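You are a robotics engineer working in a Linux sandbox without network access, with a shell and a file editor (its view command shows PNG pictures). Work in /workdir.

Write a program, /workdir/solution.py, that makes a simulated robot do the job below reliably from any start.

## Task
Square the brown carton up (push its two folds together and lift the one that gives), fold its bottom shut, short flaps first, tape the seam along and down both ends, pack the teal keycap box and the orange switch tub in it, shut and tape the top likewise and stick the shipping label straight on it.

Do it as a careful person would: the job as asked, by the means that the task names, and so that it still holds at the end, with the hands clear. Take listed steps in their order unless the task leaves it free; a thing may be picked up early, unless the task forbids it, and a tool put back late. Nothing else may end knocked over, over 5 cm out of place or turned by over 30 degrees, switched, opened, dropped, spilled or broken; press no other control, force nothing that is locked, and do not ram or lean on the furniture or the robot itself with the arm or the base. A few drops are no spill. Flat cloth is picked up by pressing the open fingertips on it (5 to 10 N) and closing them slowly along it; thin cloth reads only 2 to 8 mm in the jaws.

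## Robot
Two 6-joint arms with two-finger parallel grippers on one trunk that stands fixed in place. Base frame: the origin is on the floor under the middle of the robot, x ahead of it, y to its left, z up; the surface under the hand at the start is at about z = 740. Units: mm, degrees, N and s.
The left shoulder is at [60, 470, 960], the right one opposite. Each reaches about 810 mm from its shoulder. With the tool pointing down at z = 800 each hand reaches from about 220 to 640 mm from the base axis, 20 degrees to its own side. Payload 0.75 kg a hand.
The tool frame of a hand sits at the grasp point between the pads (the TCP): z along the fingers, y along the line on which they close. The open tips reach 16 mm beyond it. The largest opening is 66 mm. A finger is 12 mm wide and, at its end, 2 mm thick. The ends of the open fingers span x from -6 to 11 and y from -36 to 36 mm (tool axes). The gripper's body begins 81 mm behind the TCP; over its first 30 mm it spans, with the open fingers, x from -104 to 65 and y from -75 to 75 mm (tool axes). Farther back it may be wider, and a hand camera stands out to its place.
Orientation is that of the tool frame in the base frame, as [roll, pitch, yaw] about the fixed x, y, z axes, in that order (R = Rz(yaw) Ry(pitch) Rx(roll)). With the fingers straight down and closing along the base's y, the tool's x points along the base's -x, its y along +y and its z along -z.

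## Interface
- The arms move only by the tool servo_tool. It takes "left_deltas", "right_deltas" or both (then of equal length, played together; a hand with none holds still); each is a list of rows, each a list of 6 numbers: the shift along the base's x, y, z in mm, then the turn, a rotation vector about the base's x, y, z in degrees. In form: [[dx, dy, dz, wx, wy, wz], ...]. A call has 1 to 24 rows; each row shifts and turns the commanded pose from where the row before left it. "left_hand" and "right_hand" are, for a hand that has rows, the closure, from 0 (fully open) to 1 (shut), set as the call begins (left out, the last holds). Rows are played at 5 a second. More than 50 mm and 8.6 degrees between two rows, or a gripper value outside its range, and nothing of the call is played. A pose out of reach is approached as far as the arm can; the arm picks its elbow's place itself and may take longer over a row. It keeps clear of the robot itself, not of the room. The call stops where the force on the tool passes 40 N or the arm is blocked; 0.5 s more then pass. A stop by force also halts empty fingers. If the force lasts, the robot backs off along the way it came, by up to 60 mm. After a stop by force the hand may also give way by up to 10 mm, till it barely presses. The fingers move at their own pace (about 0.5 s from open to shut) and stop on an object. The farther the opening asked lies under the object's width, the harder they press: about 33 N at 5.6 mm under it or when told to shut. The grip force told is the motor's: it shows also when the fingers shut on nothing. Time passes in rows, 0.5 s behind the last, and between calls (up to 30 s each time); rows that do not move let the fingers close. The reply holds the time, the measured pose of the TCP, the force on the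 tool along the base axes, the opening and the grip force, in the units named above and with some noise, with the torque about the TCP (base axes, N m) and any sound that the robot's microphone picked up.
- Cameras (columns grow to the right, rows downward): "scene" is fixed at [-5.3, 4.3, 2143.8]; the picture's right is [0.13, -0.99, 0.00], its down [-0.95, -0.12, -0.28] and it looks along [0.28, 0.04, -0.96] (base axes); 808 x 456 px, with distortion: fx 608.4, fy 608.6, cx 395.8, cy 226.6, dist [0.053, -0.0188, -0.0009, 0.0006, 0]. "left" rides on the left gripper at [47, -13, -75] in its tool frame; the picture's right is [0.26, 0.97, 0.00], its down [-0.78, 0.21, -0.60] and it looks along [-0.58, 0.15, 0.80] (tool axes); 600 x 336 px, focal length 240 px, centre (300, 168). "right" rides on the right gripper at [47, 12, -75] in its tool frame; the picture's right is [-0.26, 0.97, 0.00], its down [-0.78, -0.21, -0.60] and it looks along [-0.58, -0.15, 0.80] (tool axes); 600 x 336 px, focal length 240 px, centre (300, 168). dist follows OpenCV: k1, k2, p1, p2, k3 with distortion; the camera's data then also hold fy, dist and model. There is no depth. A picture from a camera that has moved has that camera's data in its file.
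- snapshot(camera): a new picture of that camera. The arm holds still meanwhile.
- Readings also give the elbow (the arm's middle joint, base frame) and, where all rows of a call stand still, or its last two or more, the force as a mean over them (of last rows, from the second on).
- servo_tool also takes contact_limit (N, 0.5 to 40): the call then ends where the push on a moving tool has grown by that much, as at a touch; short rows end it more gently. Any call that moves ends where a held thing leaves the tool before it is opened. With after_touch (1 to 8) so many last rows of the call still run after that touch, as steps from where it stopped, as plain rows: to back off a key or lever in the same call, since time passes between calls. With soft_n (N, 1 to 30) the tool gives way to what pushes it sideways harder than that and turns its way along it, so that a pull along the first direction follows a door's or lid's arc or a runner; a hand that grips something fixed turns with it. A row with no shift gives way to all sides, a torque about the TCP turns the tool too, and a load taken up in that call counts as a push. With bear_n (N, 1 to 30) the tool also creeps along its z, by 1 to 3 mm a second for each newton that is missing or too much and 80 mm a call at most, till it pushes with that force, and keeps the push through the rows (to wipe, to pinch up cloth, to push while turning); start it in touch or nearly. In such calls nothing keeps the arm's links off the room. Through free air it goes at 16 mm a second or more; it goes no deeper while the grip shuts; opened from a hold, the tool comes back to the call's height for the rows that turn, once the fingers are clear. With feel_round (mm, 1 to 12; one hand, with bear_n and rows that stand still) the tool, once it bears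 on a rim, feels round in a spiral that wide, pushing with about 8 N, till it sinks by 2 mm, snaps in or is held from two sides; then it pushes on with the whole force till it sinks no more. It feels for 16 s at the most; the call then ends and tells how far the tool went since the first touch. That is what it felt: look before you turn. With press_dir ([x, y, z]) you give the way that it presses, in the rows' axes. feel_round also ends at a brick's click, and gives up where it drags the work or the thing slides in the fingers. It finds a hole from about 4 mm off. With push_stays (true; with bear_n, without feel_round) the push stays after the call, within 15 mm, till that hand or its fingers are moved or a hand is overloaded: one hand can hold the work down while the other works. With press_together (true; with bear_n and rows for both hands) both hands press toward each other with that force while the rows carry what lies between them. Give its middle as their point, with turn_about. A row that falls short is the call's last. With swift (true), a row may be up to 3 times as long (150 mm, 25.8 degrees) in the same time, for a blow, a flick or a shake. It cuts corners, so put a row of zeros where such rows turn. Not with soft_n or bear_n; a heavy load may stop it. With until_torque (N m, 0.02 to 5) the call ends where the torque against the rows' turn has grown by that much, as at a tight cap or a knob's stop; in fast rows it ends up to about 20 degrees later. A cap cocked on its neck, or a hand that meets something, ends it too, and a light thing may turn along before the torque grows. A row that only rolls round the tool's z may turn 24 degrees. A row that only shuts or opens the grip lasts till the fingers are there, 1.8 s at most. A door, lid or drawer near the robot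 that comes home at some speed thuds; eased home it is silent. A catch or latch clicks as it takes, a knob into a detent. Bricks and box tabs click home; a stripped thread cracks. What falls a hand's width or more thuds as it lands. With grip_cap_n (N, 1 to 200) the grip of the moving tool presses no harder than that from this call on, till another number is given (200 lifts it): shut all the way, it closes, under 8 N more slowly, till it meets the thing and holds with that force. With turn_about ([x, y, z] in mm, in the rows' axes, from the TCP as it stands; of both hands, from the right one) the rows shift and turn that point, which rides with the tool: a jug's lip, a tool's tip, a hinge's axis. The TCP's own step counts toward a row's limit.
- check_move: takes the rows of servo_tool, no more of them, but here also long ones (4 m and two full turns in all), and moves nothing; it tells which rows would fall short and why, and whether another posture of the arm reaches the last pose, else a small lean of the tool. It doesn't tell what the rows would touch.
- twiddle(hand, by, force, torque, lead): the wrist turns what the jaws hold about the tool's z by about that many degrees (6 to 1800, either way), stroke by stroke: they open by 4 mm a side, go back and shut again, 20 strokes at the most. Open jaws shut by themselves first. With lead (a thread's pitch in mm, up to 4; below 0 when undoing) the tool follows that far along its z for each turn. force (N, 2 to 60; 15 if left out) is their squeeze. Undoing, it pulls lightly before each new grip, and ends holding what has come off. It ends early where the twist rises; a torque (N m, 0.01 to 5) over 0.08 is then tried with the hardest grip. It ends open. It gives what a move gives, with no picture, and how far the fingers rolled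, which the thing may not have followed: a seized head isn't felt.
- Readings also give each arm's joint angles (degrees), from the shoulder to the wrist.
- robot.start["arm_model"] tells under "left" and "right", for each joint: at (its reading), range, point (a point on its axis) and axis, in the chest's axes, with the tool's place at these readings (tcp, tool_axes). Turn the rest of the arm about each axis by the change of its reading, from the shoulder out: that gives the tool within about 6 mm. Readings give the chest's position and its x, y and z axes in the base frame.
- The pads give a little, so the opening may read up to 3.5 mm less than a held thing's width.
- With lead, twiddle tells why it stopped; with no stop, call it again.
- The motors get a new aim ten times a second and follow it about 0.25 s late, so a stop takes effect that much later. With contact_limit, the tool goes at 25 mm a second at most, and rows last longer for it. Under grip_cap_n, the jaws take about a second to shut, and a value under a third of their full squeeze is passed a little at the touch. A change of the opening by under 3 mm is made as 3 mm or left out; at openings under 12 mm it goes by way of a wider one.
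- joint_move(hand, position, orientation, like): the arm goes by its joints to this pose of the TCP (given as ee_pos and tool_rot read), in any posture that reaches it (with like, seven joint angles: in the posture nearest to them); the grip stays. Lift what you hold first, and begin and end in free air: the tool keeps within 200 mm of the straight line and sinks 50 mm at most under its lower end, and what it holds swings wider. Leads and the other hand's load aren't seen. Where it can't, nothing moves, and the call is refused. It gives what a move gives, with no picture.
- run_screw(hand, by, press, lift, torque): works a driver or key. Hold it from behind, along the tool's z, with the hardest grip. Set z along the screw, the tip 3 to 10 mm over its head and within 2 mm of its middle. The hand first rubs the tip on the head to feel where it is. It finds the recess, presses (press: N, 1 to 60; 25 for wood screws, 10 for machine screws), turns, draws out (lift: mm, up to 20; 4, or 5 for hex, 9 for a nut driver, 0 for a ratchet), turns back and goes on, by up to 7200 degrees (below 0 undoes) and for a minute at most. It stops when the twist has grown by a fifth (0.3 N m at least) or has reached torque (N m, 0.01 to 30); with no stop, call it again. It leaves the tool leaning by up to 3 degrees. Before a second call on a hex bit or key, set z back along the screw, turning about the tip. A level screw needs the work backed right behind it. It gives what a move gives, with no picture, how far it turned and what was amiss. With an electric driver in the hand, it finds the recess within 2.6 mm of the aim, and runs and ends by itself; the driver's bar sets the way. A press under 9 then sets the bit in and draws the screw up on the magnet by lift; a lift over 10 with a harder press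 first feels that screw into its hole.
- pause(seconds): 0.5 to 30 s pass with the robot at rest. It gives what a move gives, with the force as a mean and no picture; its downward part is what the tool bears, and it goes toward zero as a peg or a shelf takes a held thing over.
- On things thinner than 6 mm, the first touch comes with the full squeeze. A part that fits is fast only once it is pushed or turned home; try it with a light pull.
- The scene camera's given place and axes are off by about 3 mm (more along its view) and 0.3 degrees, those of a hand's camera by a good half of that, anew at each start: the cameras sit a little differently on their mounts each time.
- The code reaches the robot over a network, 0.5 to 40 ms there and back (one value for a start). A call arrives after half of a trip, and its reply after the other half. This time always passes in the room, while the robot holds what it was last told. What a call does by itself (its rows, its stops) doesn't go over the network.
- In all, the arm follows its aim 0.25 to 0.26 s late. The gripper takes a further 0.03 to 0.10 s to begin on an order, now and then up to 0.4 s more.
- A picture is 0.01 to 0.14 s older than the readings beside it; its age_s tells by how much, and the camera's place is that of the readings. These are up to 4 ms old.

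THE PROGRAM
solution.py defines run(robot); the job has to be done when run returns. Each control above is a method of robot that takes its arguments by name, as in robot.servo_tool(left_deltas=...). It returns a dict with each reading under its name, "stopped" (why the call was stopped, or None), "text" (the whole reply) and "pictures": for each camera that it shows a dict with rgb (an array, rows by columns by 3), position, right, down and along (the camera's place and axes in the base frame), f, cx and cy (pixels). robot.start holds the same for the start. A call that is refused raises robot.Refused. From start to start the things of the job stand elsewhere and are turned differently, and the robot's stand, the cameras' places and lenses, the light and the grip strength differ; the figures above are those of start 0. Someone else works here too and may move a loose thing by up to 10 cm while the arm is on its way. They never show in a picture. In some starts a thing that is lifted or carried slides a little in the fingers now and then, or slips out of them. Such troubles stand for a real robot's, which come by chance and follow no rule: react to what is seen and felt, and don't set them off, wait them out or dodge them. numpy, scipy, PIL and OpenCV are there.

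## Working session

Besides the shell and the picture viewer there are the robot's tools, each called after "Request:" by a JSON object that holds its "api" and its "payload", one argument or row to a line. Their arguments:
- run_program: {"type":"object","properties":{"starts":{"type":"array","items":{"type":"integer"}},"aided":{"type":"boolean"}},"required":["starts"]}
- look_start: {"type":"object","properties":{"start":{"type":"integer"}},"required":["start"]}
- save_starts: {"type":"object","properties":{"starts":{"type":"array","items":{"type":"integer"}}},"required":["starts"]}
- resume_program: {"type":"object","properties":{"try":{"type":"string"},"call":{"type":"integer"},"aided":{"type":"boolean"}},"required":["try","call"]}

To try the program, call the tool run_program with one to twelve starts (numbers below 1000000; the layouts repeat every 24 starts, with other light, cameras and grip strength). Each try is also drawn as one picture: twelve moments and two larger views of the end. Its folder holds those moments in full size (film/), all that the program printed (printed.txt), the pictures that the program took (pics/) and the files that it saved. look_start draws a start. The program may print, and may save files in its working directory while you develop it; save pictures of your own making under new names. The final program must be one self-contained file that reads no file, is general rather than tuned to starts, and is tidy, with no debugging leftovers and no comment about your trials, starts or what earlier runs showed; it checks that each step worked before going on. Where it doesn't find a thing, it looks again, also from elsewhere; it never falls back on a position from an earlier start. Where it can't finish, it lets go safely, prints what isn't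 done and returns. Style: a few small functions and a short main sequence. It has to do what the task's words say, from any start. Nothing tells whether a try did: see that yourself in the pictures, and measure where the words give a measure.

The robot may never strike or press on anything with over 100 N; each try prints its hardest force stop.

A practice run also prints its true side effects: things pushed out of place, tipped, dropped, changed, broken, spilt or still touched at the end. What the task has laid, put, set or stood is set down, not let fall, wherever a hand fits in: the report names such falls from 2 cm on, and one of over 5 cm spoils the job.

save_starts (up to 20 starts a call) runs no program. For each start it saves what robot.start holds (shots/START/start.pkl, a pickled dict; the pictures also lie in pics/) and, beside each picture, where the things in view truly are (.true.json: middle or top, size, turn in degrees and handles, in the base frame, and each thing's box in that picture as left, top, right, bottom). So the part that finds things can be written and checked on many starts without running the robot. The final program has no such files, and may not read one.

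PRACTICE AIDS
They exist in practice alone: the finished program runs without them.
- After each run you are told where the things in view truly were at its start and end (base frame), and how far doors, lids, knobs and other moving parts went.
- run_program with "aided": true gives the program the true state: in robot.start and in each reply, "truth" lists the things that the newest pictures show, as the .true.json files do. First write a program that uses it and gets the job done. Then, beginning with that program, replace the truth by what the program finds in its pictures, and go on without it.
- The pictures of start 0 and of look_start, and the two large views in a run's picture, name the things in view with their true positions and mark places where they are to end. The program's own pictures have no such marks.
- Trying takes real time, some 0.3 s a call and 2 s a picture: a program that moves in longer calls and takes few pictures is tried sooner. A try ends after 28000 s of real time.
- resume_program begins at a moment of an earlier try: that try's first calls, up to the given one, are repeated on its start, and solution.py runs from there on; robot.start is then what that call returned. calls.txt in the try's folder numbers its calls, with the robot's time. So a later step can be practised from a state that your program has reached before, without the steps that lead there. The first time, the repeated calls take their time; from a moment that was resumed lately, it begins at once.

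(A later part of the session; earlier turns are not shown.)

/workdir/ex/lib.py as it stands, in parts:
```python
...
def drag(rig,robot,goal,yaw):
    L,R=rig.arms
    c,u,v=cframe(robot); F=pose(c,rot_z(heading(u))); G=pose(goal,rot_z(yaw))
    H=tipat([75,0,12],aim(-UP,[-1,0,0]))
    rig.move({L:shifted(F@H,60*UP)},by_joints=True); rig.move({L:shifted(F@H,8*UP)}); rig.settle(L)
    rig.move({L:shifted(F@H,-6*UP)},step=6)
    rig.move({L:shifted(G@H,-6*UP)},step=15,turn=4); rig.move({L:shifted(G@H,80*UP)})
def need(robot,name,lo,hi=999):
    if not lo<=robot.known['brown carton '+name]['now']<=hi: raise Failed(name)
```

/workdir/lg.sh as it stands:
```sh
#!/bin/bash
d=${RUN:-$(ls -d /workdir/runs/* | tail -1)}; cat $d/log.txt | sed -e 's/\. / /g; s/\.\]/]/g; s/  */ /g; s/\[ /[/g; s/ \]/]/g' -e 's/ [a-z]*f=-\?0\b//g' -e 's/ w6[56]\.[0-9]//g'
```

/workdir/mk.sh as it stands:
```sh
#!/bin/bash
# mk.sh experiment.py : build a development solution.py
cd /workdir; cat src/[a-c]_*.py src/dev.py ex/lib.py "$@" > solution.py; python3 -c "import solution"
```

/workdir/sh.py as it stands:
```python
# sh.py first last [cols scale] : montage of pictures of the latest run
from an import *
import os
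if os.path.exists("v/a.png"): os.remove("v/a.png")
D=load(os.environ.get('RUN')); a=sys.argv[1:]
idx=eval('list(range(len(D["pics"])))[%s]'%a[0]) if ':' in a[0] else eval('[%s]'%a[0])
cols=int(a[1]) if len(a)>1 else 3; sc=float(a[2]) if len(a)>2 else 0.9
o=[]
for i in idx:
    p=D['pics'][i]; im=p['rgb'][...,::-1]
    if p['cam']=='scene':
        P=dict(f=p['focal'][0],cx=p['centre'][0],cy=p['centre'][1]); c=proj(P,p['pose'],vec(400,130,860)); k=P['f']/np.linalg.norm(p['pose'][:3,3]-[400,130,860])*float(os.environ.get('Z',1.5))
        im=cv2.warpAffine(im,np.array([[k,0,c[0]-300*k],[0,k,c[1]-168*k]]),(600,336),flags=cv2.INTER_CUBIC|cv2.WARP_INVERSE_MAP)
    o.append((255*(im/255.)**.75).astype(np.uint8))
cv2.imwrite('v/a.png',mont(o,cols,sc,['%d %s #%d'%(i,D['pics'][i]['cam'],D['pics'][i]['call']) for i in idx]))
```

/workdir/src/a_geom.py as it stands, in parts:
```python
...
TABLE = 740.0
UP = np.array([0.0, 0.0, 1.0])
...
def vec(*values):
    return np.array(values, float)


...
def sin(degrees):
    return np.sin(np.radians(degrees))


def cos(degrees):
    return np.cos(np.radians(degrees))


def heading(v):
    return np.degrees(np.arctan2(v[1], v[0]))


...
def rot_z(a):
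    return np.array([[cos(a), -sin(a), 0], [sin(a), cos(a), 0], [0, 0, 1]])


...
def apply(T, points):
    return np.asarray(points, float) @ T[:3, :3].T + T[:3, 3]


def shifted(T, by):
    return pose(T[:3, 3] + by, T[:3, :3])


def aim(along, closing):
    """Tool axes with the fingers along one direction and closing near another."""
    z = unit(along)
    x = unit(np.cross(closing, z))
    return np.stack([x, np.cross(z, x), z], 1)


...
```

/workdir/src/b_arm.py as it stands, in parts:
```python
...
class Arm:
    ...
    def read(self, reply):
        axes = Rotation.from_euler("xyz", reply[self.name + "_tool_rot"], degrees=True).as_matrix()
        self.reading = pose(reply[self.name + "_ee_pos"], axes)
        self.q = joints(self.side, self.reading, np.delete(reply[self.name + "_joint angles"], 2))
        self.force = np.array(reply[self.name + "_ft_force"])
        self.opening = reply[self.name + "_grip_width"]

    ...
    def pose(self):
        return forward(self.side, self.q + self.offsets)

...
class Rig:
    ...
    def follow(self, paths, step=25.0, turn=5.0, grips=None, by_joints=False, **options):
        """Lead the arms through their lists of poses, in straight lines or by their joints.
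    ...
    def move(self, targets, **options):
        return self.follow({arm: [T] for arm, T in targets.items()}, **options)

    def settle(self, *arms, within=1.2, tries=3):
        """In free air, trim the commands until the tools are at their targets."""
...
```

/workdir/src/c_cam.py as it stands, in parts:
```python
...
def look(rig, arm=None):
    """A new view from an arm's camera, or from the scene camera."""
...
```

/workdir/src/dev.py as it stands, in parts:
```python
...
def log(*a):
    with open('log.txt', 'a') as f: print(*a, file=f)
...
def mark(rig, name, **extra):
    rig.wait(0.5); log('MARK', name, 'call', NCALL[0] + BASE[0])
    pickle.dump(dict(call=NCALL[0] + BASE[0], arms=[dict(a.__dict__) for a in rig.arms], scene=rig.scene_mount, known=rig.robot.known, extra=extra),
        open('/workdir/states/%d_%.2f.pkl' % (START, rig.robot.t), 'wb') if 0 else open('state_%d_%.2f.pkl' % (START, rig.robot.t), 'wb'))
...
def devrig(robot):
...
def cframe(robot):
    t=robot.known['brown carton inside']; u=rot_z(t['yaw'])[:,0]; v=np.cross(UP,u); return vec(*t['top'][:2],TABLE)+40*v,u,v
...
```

```bash
cd /workdir; ./lg.sh | grep -v snap| cut -c1-210 ; python3 sh.py : 3 .8
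```

```text
#1 t82 n5 r p[433 97 930] e[3 1 9 1 -1 0] F[0 -6 8] w64.8 | C[425 201 743] y-82 t1 lw=88 bw=91 rw=88 
#2 t83 n3 l p[407 344 820] e[1 1 -3 0 0 0] F[6 -1 -4] w0.0 | C[420 204 742] y-81 t0 lw=86 bw=93 rw=86 
[-2.7 25.9 155 110.7 65.3 -7.4] [28.7 25.9 151.8 169.5 62.8 -21.1]
#4 t88 n20 l p[306 342 847] e[0 1 -3 0 0 0] F[4 0 -5] w0.0 | C[420 204 742] y-81 t0 bw=93 lw=86 rw=86 
#5 t89 n2 l p[306 322 818] e[-3 1 -2 0 0 0] F[-2 1 5] w0.0 | C[420 204 742] y-81 t0 lw=86 bw=93 rw=86 
#6 t91 n7 l p[315 291 815] e[-3 4 -4 0 1 0] F[-7 6 1] w0.0 | C[420 204 742] y-81 t0 lbf=20 lw=86 bw=93 rw=86 
#7 t93 n7 l p[330 269 814] e[-5 1 -6 0 1 -1] F[0 2 -3] w0.0 | C[425 204 742] y-83 t0 lbf=48 lw=86 bw=93 rw=86 
#8 t95 n7 l p[353 268 811] e[-4 8 -8 1 2 1] F[-7 10 1] w0.0 | C[442 203 742] y-90 t0 lbf=55 lw=86 bw=93 rw=86 
#9 t96 n4 l p[366 271 810] e[-3 11 -10 1 2 1] F[-8 11 2] w0.0 | C[449 199 742] y-91 t0 lbf=56 lw=86 bw=93 rw=86 
#11 t97 n0 C[449 199 742] y-91 t0 lbf=56 lw=86 bw=93 rw=86 
MARK flap call 59
#12 t100 n12 l p[308 311 815] e[-2 -1 -4 0 1 0] F[3 0 -6] w0.0 | C[447 199 742] y-90 t0 lbf=29 bw=93 rw=87 bbf=-1 lw=87 
#13 t104 n0 C[446 199 742] y-90 t0 lbf=29 bw=93 rw=87 bbf=-1 lw=87 
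#15 t107 n15 l p[364 262 813] e[-5 1 -7 0 1 -1] F[-4 2 -2] w0.0 | C[461 203 742] y-98 t0 lbf=41 bbf=-1 bw=92 rw=88 lw=88 
#16 t109 n7 r p[438 55 976] e[3 -2 2 0 0 0] F[9 9 -1] | C[464 209 744] y-99 t2 lbf=28 fbf=-4 bbf=-1 lw=77 bw=102 rw=77 
#18 t112 n12 l p[310 312 817] e[-1 0 -2 0 0 0] F[3 -1 1] w0.0 | C[464 209 744] y-99 t2 lbf=28 fbf=-4 bw=103 rw=76 bbf=-1 lw=76 
#19 t116 n0 C[464 209 744] y-99 t2 lbf=28 fbf=-4 bw=103 rw=76 bbf=-1 lw=76 
#20 t136 n0 C[464 209 744] y-99 t2 lbf=28 fbf=-4 bw=103 rw=76 bbf=-1 lw=76 
```

View /workdir/v/a.png

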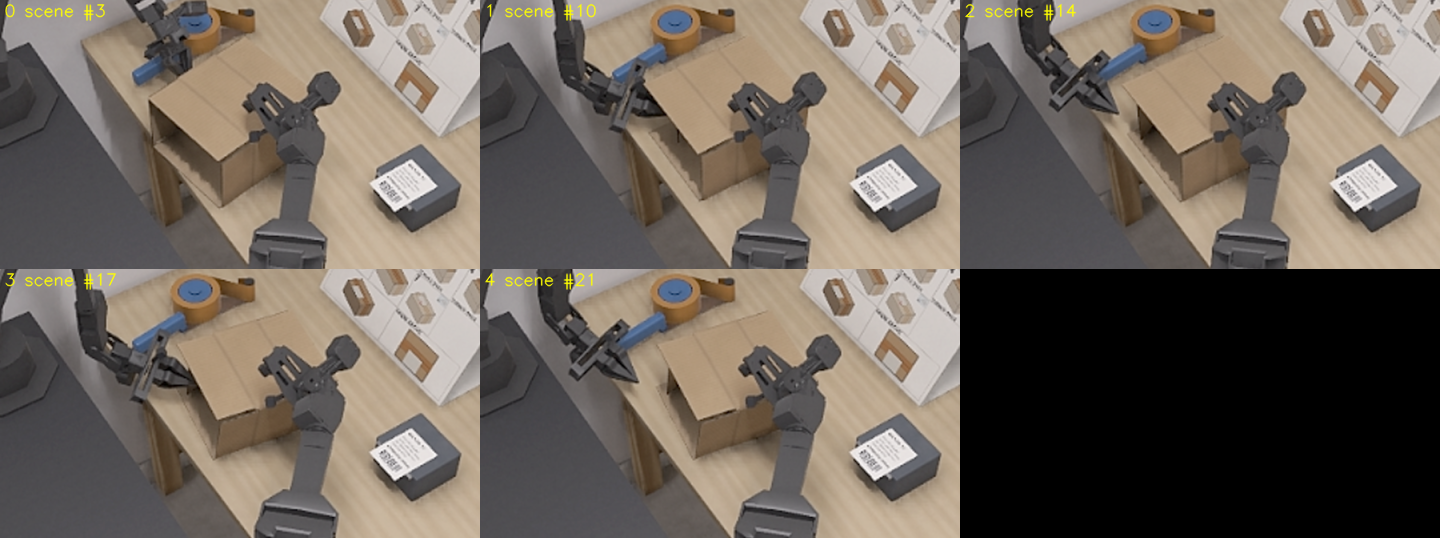

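```bash
cd /workdir; cat > ex/lib2.py <<'E'
def frame_of(robot):
    c,u,v=cframe(robot); return pose(c,rot_z(heading(u)))
def wall_frame(robot):
    t=robot.known['brown carton']; return pose((*t['centre'][:2],TABLE),rot_z(t['yaw']))
def hand(F, point, along, closing, tip=(2.5,0,16)):
    axes=aim(along,closing)
    return F@pose(np.array(point,float)-axes@tip,axes)
def force(F,*f): return F[:3,:3]@vec(*f)
def square_up(rig,F):
    L,R=rig.arms
    stop=lambda gap,z,tilt=25: hand(F,(-109-gap,0,z),(sin(tilt),0,-cos(tilt)),(-1,0,0))
    lift=lambda rad,th,z=0,lean=0.1: hand(F,(105+rad*cos(th),0,rad*sin(th)+z),(-sin(20),lean,-cos(20)),(-1,0,0),(2.5,-33,16))
    rig.move({L:stop(16,90),R:lift(168,0,90)},by_joints=True,grips={L:0,R:66})
    rig.move({L:stop(16,12),R:lift(168,0,12)})
    rig.move({L:stop(12,1),R:lift(164,0,-2)},step=6)
    rig.follow({L:[stop(0,2),(stop(0,2),force(F,20,0,0))],R:[lift(148,0,-1),(lift(148,0,-1),force(F,-20,0,0))]},step=5)
    P=[(3,148,20),(6,148,20),(12,147,16),(20,146,12),(30,145,8),(45,143,5),(60,140,3),(75,135,2),(90,130,2)]
    rig.follow({L:[(stop(0,2,25+th/4),force(F,f,0,0)) for th,rad,f in P],R:[(lift(rad,th,0,.1+th/300),force(F,-f,0,0)) for th,rad,f in P]},step=8)
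    rig.move({R:(lift(124,90,0,.4),force(F,-2,0,-12))})
    rig.move({L:stop(35,70,48)})
def lock(rig,F):
    L,R=rig.arms
    def arc(ph,rad=55,z=45):
        a=15+ph/5
        return hand(F,(-105+rad*sin(ph)-6*cos(ph),-45-rad*cos(ph)-6*sin(ph),z),(cos(a)*sin(60),sin(a)*sin(60),-cos(60)),(-1,0,0))
    rig.move({L:shifted(arc(0),force(F,-30,0,40))},by_joints=True); rig.move({L:shifted(arc(0),force(F,-12,0,0))})
    rig.follow({L:[(arc(p),3*force(F,cos(p),sin(p),0)*min(1,p/30)) for p in range(0,76,15)]},step=10)
    look(rig)
    rig.follow({L:[arc(45),arc(15),shifted(arc(0),force(F,-30,0,40))]},step=15)
    rig.move({R:shifted(R.pose,force(F,10,0,20))},step=8); rig.move({R:shifted(R.pose,force(F,40,0,50))})
E
sed -i 's#ex/lib.py "#ex/lib.py ex/lib2.py "#' mk.sh
cat > ex/e4.py <<'E'
def main(robot):
    rig=devrig(robot); L,R=rig.arms
    drag(rig,robot,vec(410,110,TABLE),-90); F=frame_of(robot)
    square_up(rig,F); look(rig); need(robot,'left wall',80); mark(rig,'square')
    lock(rig,wall_frame(robot)); look(rig); mark(rig,'locked')
E
./mk.sh ex/e4.py
```

```text
(no output)
```

Request:
{"api": "resume_program", "payload": {
  "try": "011_start9",
  "call": 37,
  "aided": true
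}}

```text
start 9: the program ran to its end; ended at 92 s after 18 calls; force stops 0; side effects: none; picture: runs/020_start9/film.png
truly, at the start (base frame, mm): teal keycap box middle [364.0, -174.0, 756.0], turned 49.0 degrees; brown carton inside top [472.0, 248.0, 818.0], turned -95.0 degrees; orange switch tub middle [513.0, -202.0, 771.0], turned -179.0 degrees; shipping label middle [604.0, -105.0, 815.0], turned -90.0 degrees; brown carton right bottom flap middle [417.0, 72.0, 744.0], turned to -0.0 degrees (shut 90.0, open 0.0); brown carton back bottom flap middle [415.0, 103.0, 751.0], turned to 0.0 degrees (shut 90.0, open 0.0); brown carton front bottom flap middle [428.0, 252.0, 742.0], turned to 0.0 degrees (shut 90.0, open 0.0); brown carton left bottom flap middle [434.0, 282.0, 748.0], turned to 0.0 degrees (shut 90.0, open 0.0); brown carton back wall middle [499.0, 96.0, 751.0], turned to 178.0 degrees (shut 90.0, open 0.0); label feeder middle [637.0, -105.0, 777.0], turned -90.0 degrees; brown carton left wall middle [514.0, 275.0, 748.0], turned to 2.0 degrees (shut 90.0, open 0.0); brown carton back top flap middle [583.0, 89.0, 751.0], turned to 0.0 degrees (shut 90.0, open 0.0); brown carton front top flap middle [595.0, 238.0, 742.0], turned to 0.0 degrees (shut 90.0, open 0.0); brown carton left top flap middle [593.0, 269.0, 748.0], turned to 0.0 degrees (shut 90.0, open 0.0)
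truly, at the end (base frame, mm): brown carton middle [434.0, 165.0, 781.0], turned -77.0 degrees; teal keycap box middle [447.0, -341.0, 756.0], turned 0.0 degrees; brown carton inside top [373.0, 149.0, 841.0], turned -77.0 degrees; orange switch tub middle [500.0, -419.0, 771.0], turned -179.0 degrees; shipping label middle [604.0, -105.0, 815.0], turned -90.0 degrees; brown carton left wall middle [425.0, 193.0, 788.0], turned to 2.0 degrees (shut 90.0, open 0.0); brown carton left top flap middle [498.0, 210.0, 814.0], turned to 0.3 degrees (shut 90.0, open 0.0); brown carton back top flap middle [542.0, 36.0, 817.0], turned to -1.4 degrees (shut 90.0, open 0.0); brown carton front top flap middle [511.0, 182.0, 809.0], turned to -0.2 degrees (shut 90.0, open 0.0); brown carton back wall middle [465.0, 18.0, 788.0], turned to 178.0 degrees (shut 90.0, open 0.0); brown carton left bottom flap middle [351.0, 176.0, 762.0], turned to -1.3 degrees (shut 90.0, open 0.0); brown carton front bottom flap middle [357.0, 147.0, 754.0], turned to 1.5 degrees (shut 90.0, open 0.0); brown carton back bottom flap middle [388.0, 0.0, 760.0], turned to -0.1 degrees (shut 90.0, open 0.0); label feeder middle [637.0, -105.0, 777.0], turned -90.0 degrees; blue tape gun middle [480.0, 489.0, 769.0], turned 10.0 degrees
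truly, parts that move: brown carton right bottom flap turns from 90 (shut) to 0 (open) degrees: -0 at the start, -0 to -0 on the way, -0 at the end; brown carton back bottom flap turns from 90 (shut) to 0 (open) degrees: 0 at the start, -0.1 to 0 on the way, -0.1 at the end; brown carton front bottom flap turns from 90 (shut) to 0 (open) degrees: 0 at the start, 0 to 1.7 on the way, 1.5 at the end; brown carton left bottom flap turns from 90 (shut) to 0 (open) degrees: 0 at the start, -1.3 to 0 on the way, -1.3 at the end; brown carton back wall turns from 90 (shut) to 0 (open) degrees: 178 at the start, 178 to 178 on the way, 178 at the end; brown carton left wall turns from 90 (shut) to 0 (open) degrees: 2 at the start, 2 to 2 on the way, 2 at the end; brown carton back top flap turns from 90 (shut) to 0 (open) degrees: 0 at the start, -1.4 to 0 on the way, -1.4 at the end; brown carton front top flap turns from 90 (shut) to 0 (open) degrees: 0 at the start, -0.2 to 0 on the way, -0.2 at the end
```

```bash
cd /workdir; ./lg.sh | grep -v snap| cut -c1-210 | tail -n +6; python3 sh.py : 3 .8
```

```text
#6 t68 n3 l p[436 119 769] e[-1 -1 7 0 0 0] F[-8 9 11] | C[424 193 742] y-82 t0 bw=178 lw=2 
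#7 t70 n6 l p[417 37 769] e[4 2 7 0 0 1] F[-7 12 6] | C[413 111 742] y-88 t0 bw=178 lw=2 
#8 t71 n4 l p[409 33 849] e[-3 -2 1 0 0 0] F[0 2 -4] | C[412 111 742] y-88 t0 bw=178 lw=2 
#10 t78 n1 l p[411 244 844] e[1 1 0 0 0 0] F[6 -3 -2] w0.0 | r p[423 -136 858] e[1 0 2 0 0 0] F[-5 -5 1] | C[412 111 742] y-88 t0 lw=2 bw=178 
#11 t79 n4 l p[411 246 768] e[0 3 1 0 0 0] F[2 -1 2] w0.0 | r p[423 -134 781] e[1 2 2 0 0 0] F[1 2 2] | C[412 111 742] y-88 t0 bw=178 lw=2 
#12 t80 n3 l p[410 242 757] e[-1 3 1 0 0 1] F[-8 4 8] w0.0 | r p[426 -132 767] e[4 0 3 0 0 0] F[-6 -4 4] | C[412 111 742] y-88 t0 bw=178 lw=2 
#13 t83 n10 l p[411 225 756] e[-1 -2 0 1 0 0] F[-6 23 6] w0.0 | r p[420 -113 768] e[0 3 3 0 0 0] F[-4 -24 5] | C[412 116 742] y-89 t0 bw=178 lw=2 
#15 t89 n8 l p[412 242 754] e[1 10 1 5 1 1] F[-2 2 2] w0.0 | r p[469 -67 897] e[61 -100 2 -2 2 -6] F[4 4 -1] | STOP stopped in row 4 (right hand): the arm was blocked; the commanded pose is now the measured C[4
#16 t91 n5 r p[491 -52 903] e[83 -84 15 -2 -2 -8] F[7 8 0] | STOP stopped in row 5 (right hand): the arm was blocked; the commanded pose is now the measured C[436 149 783] y-77 t23 lw=2 bw=178 
#17 t92 n3 l p[417 274 827] e[7 7 7 0 -1 1] F[6 -2 -5] w0.0 | C[435 165 783] y-77 t20 lw=2 btf=-1 lbf=-1 bw=178 fbf=1 
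FAILED left wall
```

View /workdir/v/a.png

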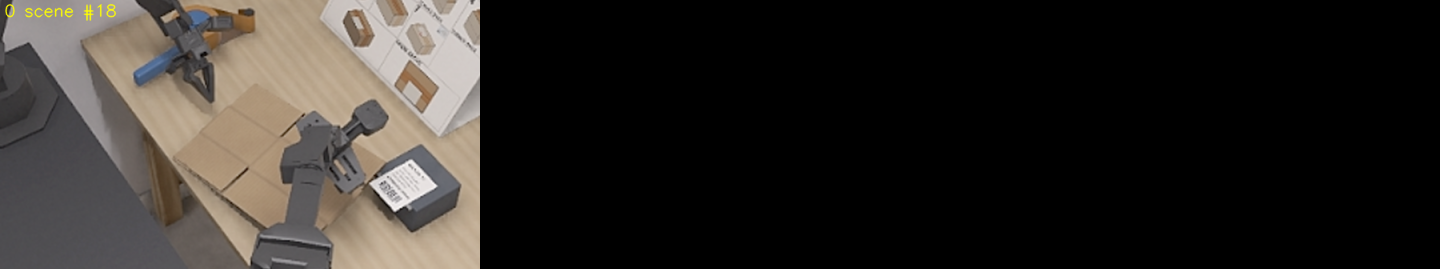

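```bash
cd /workdir; cat > ex/e5.py <<'E'
def main(robot):
    rig=devrig(robot); L,R=rig.arms
    drag(rig,robot,vec(410,110,TABLE),-90); F=frame_of(robot)
    stop=lambda gap,z,tilt=25: hand(F,(-109-gap,0,z),(sin(tilt),0,-cos(tilt)),(-1,0,0))
    lift=lambda rad,th,z=0,lean=0.0: hand(F,(105+rad*cos(th),0,rad*sin(th)+z),(-sin(20),lean,-cos(20)),(-1,0,0),(2.5,-33,16))
    rig.move({L:stop(16,90),R:lift(168,0,90)},by_joints=True,grips={L:0,R:66})
    tz=lambda a,tip: round(apply(a.pose,tip)[2]-TABLE,1)
    for zl,zr in [(1,1),(1,9),(3,1),(3,4),(3,7),(3,9),(3,11),(5,4),(5,9),(1,5),(1,12)]:
        F=frame_of(robot)
        rig.move({L:stop(10,12),R:lift(162,0,18)})
        rig.move({L:stop(8,zl),R:lift(160,0,zr)},step=6); rig.settle(L,R,within=1.5,tries=2)
        rig.follow({L:[stop(0,zl),(stop(0,zl),force(F,20,0,0))],R:[lift(148,0,zr),(lift(148,0,zr),force(F,-20,0,0))]},step=5)
        a=(tz(L,(2.5,0,16)),tz(R,(2.5,-33,16)))
        rig.follow({L:[(stop(0,zl),force(F,20,0,0))],R:[(lift(148,7,zr),force(F,-20,0,0))]},step=4)
        b=(tz(L,(2.5,0,16)),tz(R,(2.5,-33,16)),robot.known['brown carton left wall']['now'],robot.known['brown carton']['tilt'])
        rig.move({L:stop(0,zl),R:lift(148,3,zr)}); rig.move({L:stop(15,12),R:lift(170,0,18)},step=8)
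        rest=robot.known['brown carton left wall']['now']
        if rest>2.3:
            rig.move({R:lift(170,0,40)}); rig.move({R:lift(90,0,40)}); rig.move({R:(lift(90,0,10),-6*UP)},step=10); rig.move({R:lift(90,0,40)});  rig.move({R:lift(170,0,40)})
        log('RES',zl,zr,*a,'|',*b,'rest',rest,robot.known['brown carton left wall']['now'])
E
./mk.sh ex/e5.py
```

```text
(no output)
```

Request:
{"api": "resume_program", "payload": {
  "try": "011_start9",
  "call": 37,
  "aided": true
}}

```text
start 9: the program ran to its end; ended at 189 s after 97 calls; force stops 3, the hardest at 45 N; side effects: parcel is still touched; parcel left is still touched; picture: runs/021_start9/film.png
truly, at the start (base frame, mm): teal keycap box middle [364.0, -174.0, 756.0], turned 49.0 degrees; brown carton inside top [472.0, 248.0, 818.0], turned -95.0 degrees; orange switch tub middle [513.0, -202.0, 771.0], turned -179.0 degrees; shipping label middle [604.0, -105.0, 815.0], turned -90.0 degrees; brown carton right bottom flap middle [417.0, 72.0, 744.0], turned to -0.0 degrees (shut 90.0, open 0.0); brown carton back bottom flap middle [415.0, 103.0, 751.0], turned to 0.0 degrees (shut 90.0, open 0.0); brown carton front bottom flap middle [428.0, 252.0, 742.0], turned to 0.0 degrees (shut 90.0, open 0.0); brown carton left bottom flap middle [434.0, 282.0, 748.0], turned to 0.0 degrees (shut 90.0, open 0.0); brown carton back wall middle [499.0, 96.0, 751.0], turned to 178.0 degrees (shut 90.0, open 0.0); label feeder middle [637.0, -105.0, 777.0], turned -90.0 degrees; brown carton left wall middle [514.0, 275.0, 748.0], turned to 2.0 degrees (shut 90.0, open 0.0); brown carton back top flap middle [583.0, 89.0, 751.0], turned to 0.0 degrees (shut 90.0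, open 0.0); brown carton front top flap middle [595.0, 238.0, 742.0], turned to 0.0 degrees (shut 90.0, open 0.0); brown carton left top flap middle [593.0, 269.0, 748.0], turned to 0.0 degrees (shut 90.0, open 0.0)
truly, at the end (base frame, mm): brown carton middle [427.0, 288.0, 744.0], turned -85.0 degrees; teal keycap box middle [447.0, -341.0, 756.0], turned 0.0 degrees; brown carton inside top [388.0, 283.0, 821.0], turned -85.0 degrees; orange switch tub middle [500.0, -419.0, 771.0], turned -179.0 degrees; shipping label middle [604.0, -105.0, 815.0], turned -90.0 degrees; brown carton left wall middle [424.0, 318.0, 751.0], turned to 2.0 degrees (shut 90.0, open 0.0); brown carton right wall middle [442.0, 108.0, 743.0], turned to 2.0 degrees (shut 90.0, open 0.0); brown carton left top flap middle [504.0, 325.0, 751.0], turned to -0.7 degrees (shut 90.0, open 0.0); brown carton left bottom flap middle [344.0, 311.0, 752.0], turned to -0.5 degrees (shut 90.0, open 0.0); brown carton back wall middle [439.0, 138.0, 750.0], turned to 178.0 degrees (shut 90.0, open 0.0); brown carton right top flap middle [521.0, 115.0, 743.0], turned to 0.8 degrees (shut 90.0, open 0.0); blue tape gun middle [480.0, 489.0, 769.0], turned 10.0 degrees; brown carton front top flap middle [510.0, 295.0, 744.0], turned to 1.1 degrees (shut 90.0, open 0.0); brown carton front bottom flap middle [343.0, 281.0, 745.0], turned to 0.8 degrees (shut 90.0, open 0.0); brown carton back bottom flap middle [356.0, 131.0, 751.0], turned to -0.3 degrees (shut 90.0, open 0.0); brown carton back top flap middle [523.0, 146.0, 750.0], turned to -0.5 degrees (shut 90.0, open 0.0)
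truly, parts that move: brown carton right bottom flap turns from 90 (shut) to 0 (open) degrees: -0 at the start, -0 to -0 on the way, -0 at the end; brown carton back bottom flap turns from 90 (shut) to 0 (open) degrees: 0 at the start, -0.5 to 0 on the way, -0.3 at the end; brown carton front bottom flap turns from 90 (shut) to 0 (open) degrees: 0 at the start, 0 to 1 on the way, 0.8 at the end; brown carton left bottom flap turns from 90 (shut) to 0 (open) degrees: 0 at the start, -0.5 to 0 on the way, -0.5 at the end; brown carton back wall turns from 90 (shut) to 0 (open) degrees: 178 at the start, 169.2 to 178 on the way, 178 at the end; brown carton left wall turns from 90 (shut) to 0 (open) degrees: 2 at the start, 2 to 10.8 on the way, 2 at the end; brown carton back top flap turns from 90 (shut) to 0 (open) degrees: 0 at the start, -0.8 to 0 on the way, -0.5 at the end; brown carton front top flap turns from 90 (shut) to 0 (open) degrees: 0 at the start, 0 to 1.3 on the way, 1.1 at the end
```

```bash
cd /workdir; ./lg.sh | grep -E 'RES|FAIL|STOP'
```

```text
#15 t83 n9 l p[408 239 759] e[1 9 3 0 0 0] F[2 -2 1] w0.0 | r p[424 -113 768] e[-1 0 1 0 0 0] F[3 5 -1] | STOP stopped in row 4 (left hand): the force on the tool passed its limit at 40 N (the readings C[410 118 742] y-87 t0 bw=178 lw=2 
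RES 1 1 4.4 1.9 | 4.3 31.0 10.8 0 rest 2.0 2.0
RES 1 9 1.7 9.3 | 2.0 24.9 7.9 0 rest 2.0 2.0
RES 3 1 5.0 0.3 | 5.2 12.7 5.6 1 rest 2.0 2.0
RES 3 4 5.6 2.8 | 5.4 14.8 6.2 1 rest 2.0 2.0
RES 3 7 2.9 6.2 | 2.3 19.4 6.7 0 rest 2.0 2.0
RES 3 9 2.3 9.2 | 2.6 22.8 7.0 0 rest 2.0 2.0
RES 3 11 5.4 17.0 | 5.5 38.8 2.0 1 rest 2.0 2.0
RES 5 4 6.6 6.2 | 6.5 15.3 5.3 1 rest 2.0 2.0
RES 5 9 3.5 8.8 | 3.7 20.2 6.3 0 rest 2.0 2.0
#86 t175 n9 l p[417 378 758] e[0 10 2 0 0 1] F[-2 1 3] w0.0 | r p[427 38 772] e[-14 11 1 0 0 2] F[5 5 0] | STOP stopped in row 9 (left hand): the force on the tool passed its limit at 45 N (the readings C[424 269 742] y-85 t1 lw=2 bw=178 ftf=1 
#87 t177 n7 l p[417 378 758] e[0 10 2 0 0 1] F[-1 0 3] w0.0 | r p[427 38 787] e[-14 11 -2 0 0 2] F[3 5 1] | STOP stopped in row 7 (left hand): the force on the tool passed its limit at 44 N (the readings C[425 269 742] y-85 t1 lw=2 bw=178 ftf=1 
RES 1 5 3.4 5.6 | 3.4 21.0 2.0 1 rest 2.0 2.0
RES 1 12 3.3 17.9 | 3.3 40.3 2.0 0 rest 2.0 2.0
```

```bash
cd /workdir; python3 - <<'E'
s=open('ex/lib2.py').read()
a=s.index("def square_up"); b=s.index("def lock")
s=s[:a]+'''def square_up(rig,F):
    L,R=rig.arms
    stop=lambda gap,z=3.5,tilt=25: hand(F,(-109-gap,0,z),(sin(tilt),0,-cos(tilt)),(-1,0,0))
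    def lift(rad,th,z=5.5):
        late=max(0,th-30)/60; tilt=20-13*late
        return hand(F,(105+rad*cos(th),0,rad*sin(th)+z*(1-late)),(-sin(tilt),.55*late,-cos(tilt)),(-1,0,0),(2.5,-33,16))
    rig.move({L:stop(14,90),R:lift(166,0,90)},by_joints=True,grips={L:0,R:66})
    rig.move({L:stop(14,14),R:lift(166,0,16)})
    rig.move({L:stop(10),R:lift(162,0)},step=6); rig.settle(L,R,within=1.5,tries=2)
    rig.follow({L:[stop(0),(stop(0),force(F,20,0,0))],R:[lift(148,0),(lift(148,0),force(F,-20,0,0))]},step=5)
    rig.follow({L:[(stop(0),force(F,20,0,0))],R:[(lift(148,8),force(F,-20,0,0))]},step=4)
    P=[(12,147,16),(20,146,12),(30,145,8),(45,145,5),(60,145,3),(75,145,2),(90,146,2)]
    rig.follow({L:[(stop(0,3.5,25+th/4),force(F,f,0,0)) for th,rad,f in P],R:[(lift(rad,th),force(F,-f,0,0)) for th,rad,f in P]},step=8)
    rig.move({R:(lift(140,90),force(F,-2,0,-12))})
    rig.move({L:stop(35,70,48)})
'''+s[b:]
open('ex/lib2.py','w').write(s)
E
./mk.sh ex/e4.py
```

```text
(no output)
```

Request:
{"api": "resume_program", "payload": {
  "try": "011_start9",
  "call": 37,
  "aided": true
}}

```text
start 9: the program ran to its end; ended at 94 s after 20 calls; force stops 0; side effects: none; picture: runs/022_start9/film.png
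truly, at the start (base frame, mm): teal keycap box middle [364.0, -174.0, 756.0], turned 49.0 degrees; brown carton inside top [472.0, 248.0, 818.0], turned -95.0 degrees; orange switch tub middle [513.0, -202.0, 771.0], turned -179.0 degrees; shipping label middle [604.0, -105.0, 815.0], turned -90.0 degrees; brown carton right bottom flap middle [417.0, 72.0, 744.0], turned to -0.0 degrees (shut 90.0, open 0.0); brown carton back bottom flap middle [415.0, 103.0, 751.0], turned to 0.0 degrees (shut 90.0, open 0.0); brown carton front bottom flap middle [428.0, 252.0, 742.0], turned to 0.0 degrees (shut 90.0, open 0.0); brown carton left bottom flap middle [434.0, 282.0, 748.0], turned to 0.0 degrees (shut 90.0, open 0.0); brown carton back wall middle [499.0, 96.0, 751.0], turned to 178.0 degrees (shut 90.0, open 0.0); label feeder middle [637.0, -105.0, 777.0], turned -90.0 degrees; brown carton left wall middle [514.0, 275.0, 748.0], turned to 2.0 degrees (shut 90.0, open 0.0); brown carton back top flap middle [583.0, 89.0, 751.0], turned to 0.0 degrees (shut 90.0, open 0.0); brown carton front top flap middle [595.0, 238.0, 742.0], turned to 0.0 degrees (shut 90.0, open 0.0); brown carton left top flap middle [593.0, 269.0, 748.0], turned to 0.0 degrees (shut 90.0, open 0.0)
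truly, at the end (base frame, mm): brown carton middle [408.0, 114.0, 742.0], turned -77.0 degrees; teal keycap box middle [447.0, -341.0, 756.0], turned 0.0 degrees; orange switch tub middle [500.0, -419.0, 771.0], turned -179.0 degrees; shipping label middle [604.0, -105.0, 815.0], turned -90.0 degrees; brown carton left wall middle [401.0, 144.0, 753.0], turned to 5.7 degrees (shut 90.0, open 0.0); brown carton left top flap middle [479.0, 162.0, 754.0], turned to -1.1 degrees (shut 90.0, open 0.0); brown carton left bottom flap middle [324.0, 125.0, 753.0], turned to 0.0 degrees (shut 90.0, open 0.0); brown carton back wall middle [443.0, -31.0, 761.0], turned to 174.3 degrees (shut 90.0, open 0.0); brown carton back bottom flap middle [361.0, -51.0, 761.0], turned to 0.0 degrees (shut 90.0, open 0.0); brown carton front bottom flap middle [327.0, 94.0, 742.0], turned to 0.5 degrees (shut 90.0, open 0.0); brown carton back top flap middle [525.0, -12.0, 761.0], turned to 0.1 degrees (shut 90.0, open 0.0); brown carton front top flap middle [490.0, 133.0, 743.0], turned to 1.2 degrees (shut 90.0, open 0.0); blue tape gun middle [480.0, 489.0, 769.0], turned 10.0 degrees; label feeder middle [637.0, -105.0, 777.0], turned -90.0 degrees
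truly, parts that move: brown carton right bottom flap turns from 90 (shut) to 0 (open) degrees: -0 at the start, -0 to -0 on the way, -0 at the end; brown carton back bottom flap turns from 90 (shut) to 0 (open) degrees: 0 at the start, 0 to 0 on the way, 0 at the end; brown carton front bottom flap turns from 90 (shut) to 0 (open) degrees: 0 at the start, 0 to 0.5 on the way, 0.5 at the end; brown carton left bottom flap turns from 90 (shut) to 0 (open) degrees: 0 at the start, 0 to 0 on the way, 0 at the end; brown carton back wall turns from 90 (shut) to 0 (open) degrees: 178 at the start, 174.3 to 178 on the way, 174.3 at the end; brown carton left wall turns from 90 (shut) to 0 (open) degrees: 2 at the start, 2 to 5.7 on the way, 5.7 at the end; brown carton back top flap turns from 90 (shut) to 0 (open) degrees: 0 at the start, 0 to 0.1 on the way, 0.1 at the end; brown carton front top flap turns from 90 (shut) to 0 (open) degrees: 0 at the start, 0 to 1.2 on the way, 1.2 at the end
```

```bash
cd /workdir; ./lg.sh | grep -v snap| cut -c1-210 | tail -n +10; python3 sh.py : 3 .8
```

```text
#11 t80 n2 l p[376 240 758] e[-2 4 0 1 0 0] F[-5 2 4] w0.0 | r p[469 -120 774] e[2 0 3 0 0 0] F[-8 -5 2] | C[405 114 742] y-76 t0 bw=178 lw=2 
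#12 t80 n1 l p[377 237 758] e[-1 1 0 0 0 0] F[-5 2 3] w0.0 | r p[467 -120 770] e[1 0 -2 0 0 0] F[4 2 1] | C[405 114 742] y-76 t0 bw=178 lw=2 
#13 t81 n1 r p[466 -120 772] e[-1 0 0 0 0 1] F[-1 -1 -4] | C[405 114 742] y-76 t0 bw=178 lw=2 
#14 t84 n9 l p[380 224 757] e[0 -2 -1 0 0 -1] F[-6 20 5] w0.0 | r p[462 -104 775] e[-1 2 3 -1 0 1] F[-5 -28 6] | C[406 119 742] y-76 t0 bw=178 lw=2 
#15 t84 n6 l p[380 224 757] e[0 -2 -1 0 -1 0] F[-1 0 2] w0.0 | r p[462 -104 775] e[-1 1 -18 -1 0 1] F[2 1 0] | STOP stopped in row 2 (right hand): the arm was blocked; the commanded pose is now the measured C[4
#17 t92 n8 l p[383 226 762] e[4 -5 8 0 -2 0] F[2 0 2] w0.0 | r p[415 49 922] e[-2 9 17 1 -1 1] F[-7 -12 -1] | C[408 114 742] y-77 t0 lw=5 ltf=-1 ftf=1 bw=174 
#18 t93 n4 r p[414 47 907] e[-3 7 9 0 -1 1] F[2 1 3] | C[408 114 742] y-77 t0 lw=5 ltf=-1 ftf=1 bw=174 
#19 t94 n3 l p[374 264 827] e[4 -2 7 -1 -2 1] F[4 -3 -5] w0.0 | C[408 114 742] y-77 t0 lw=5 ltf=-1 bw=174 ftf=1 
FAILED left wall
```

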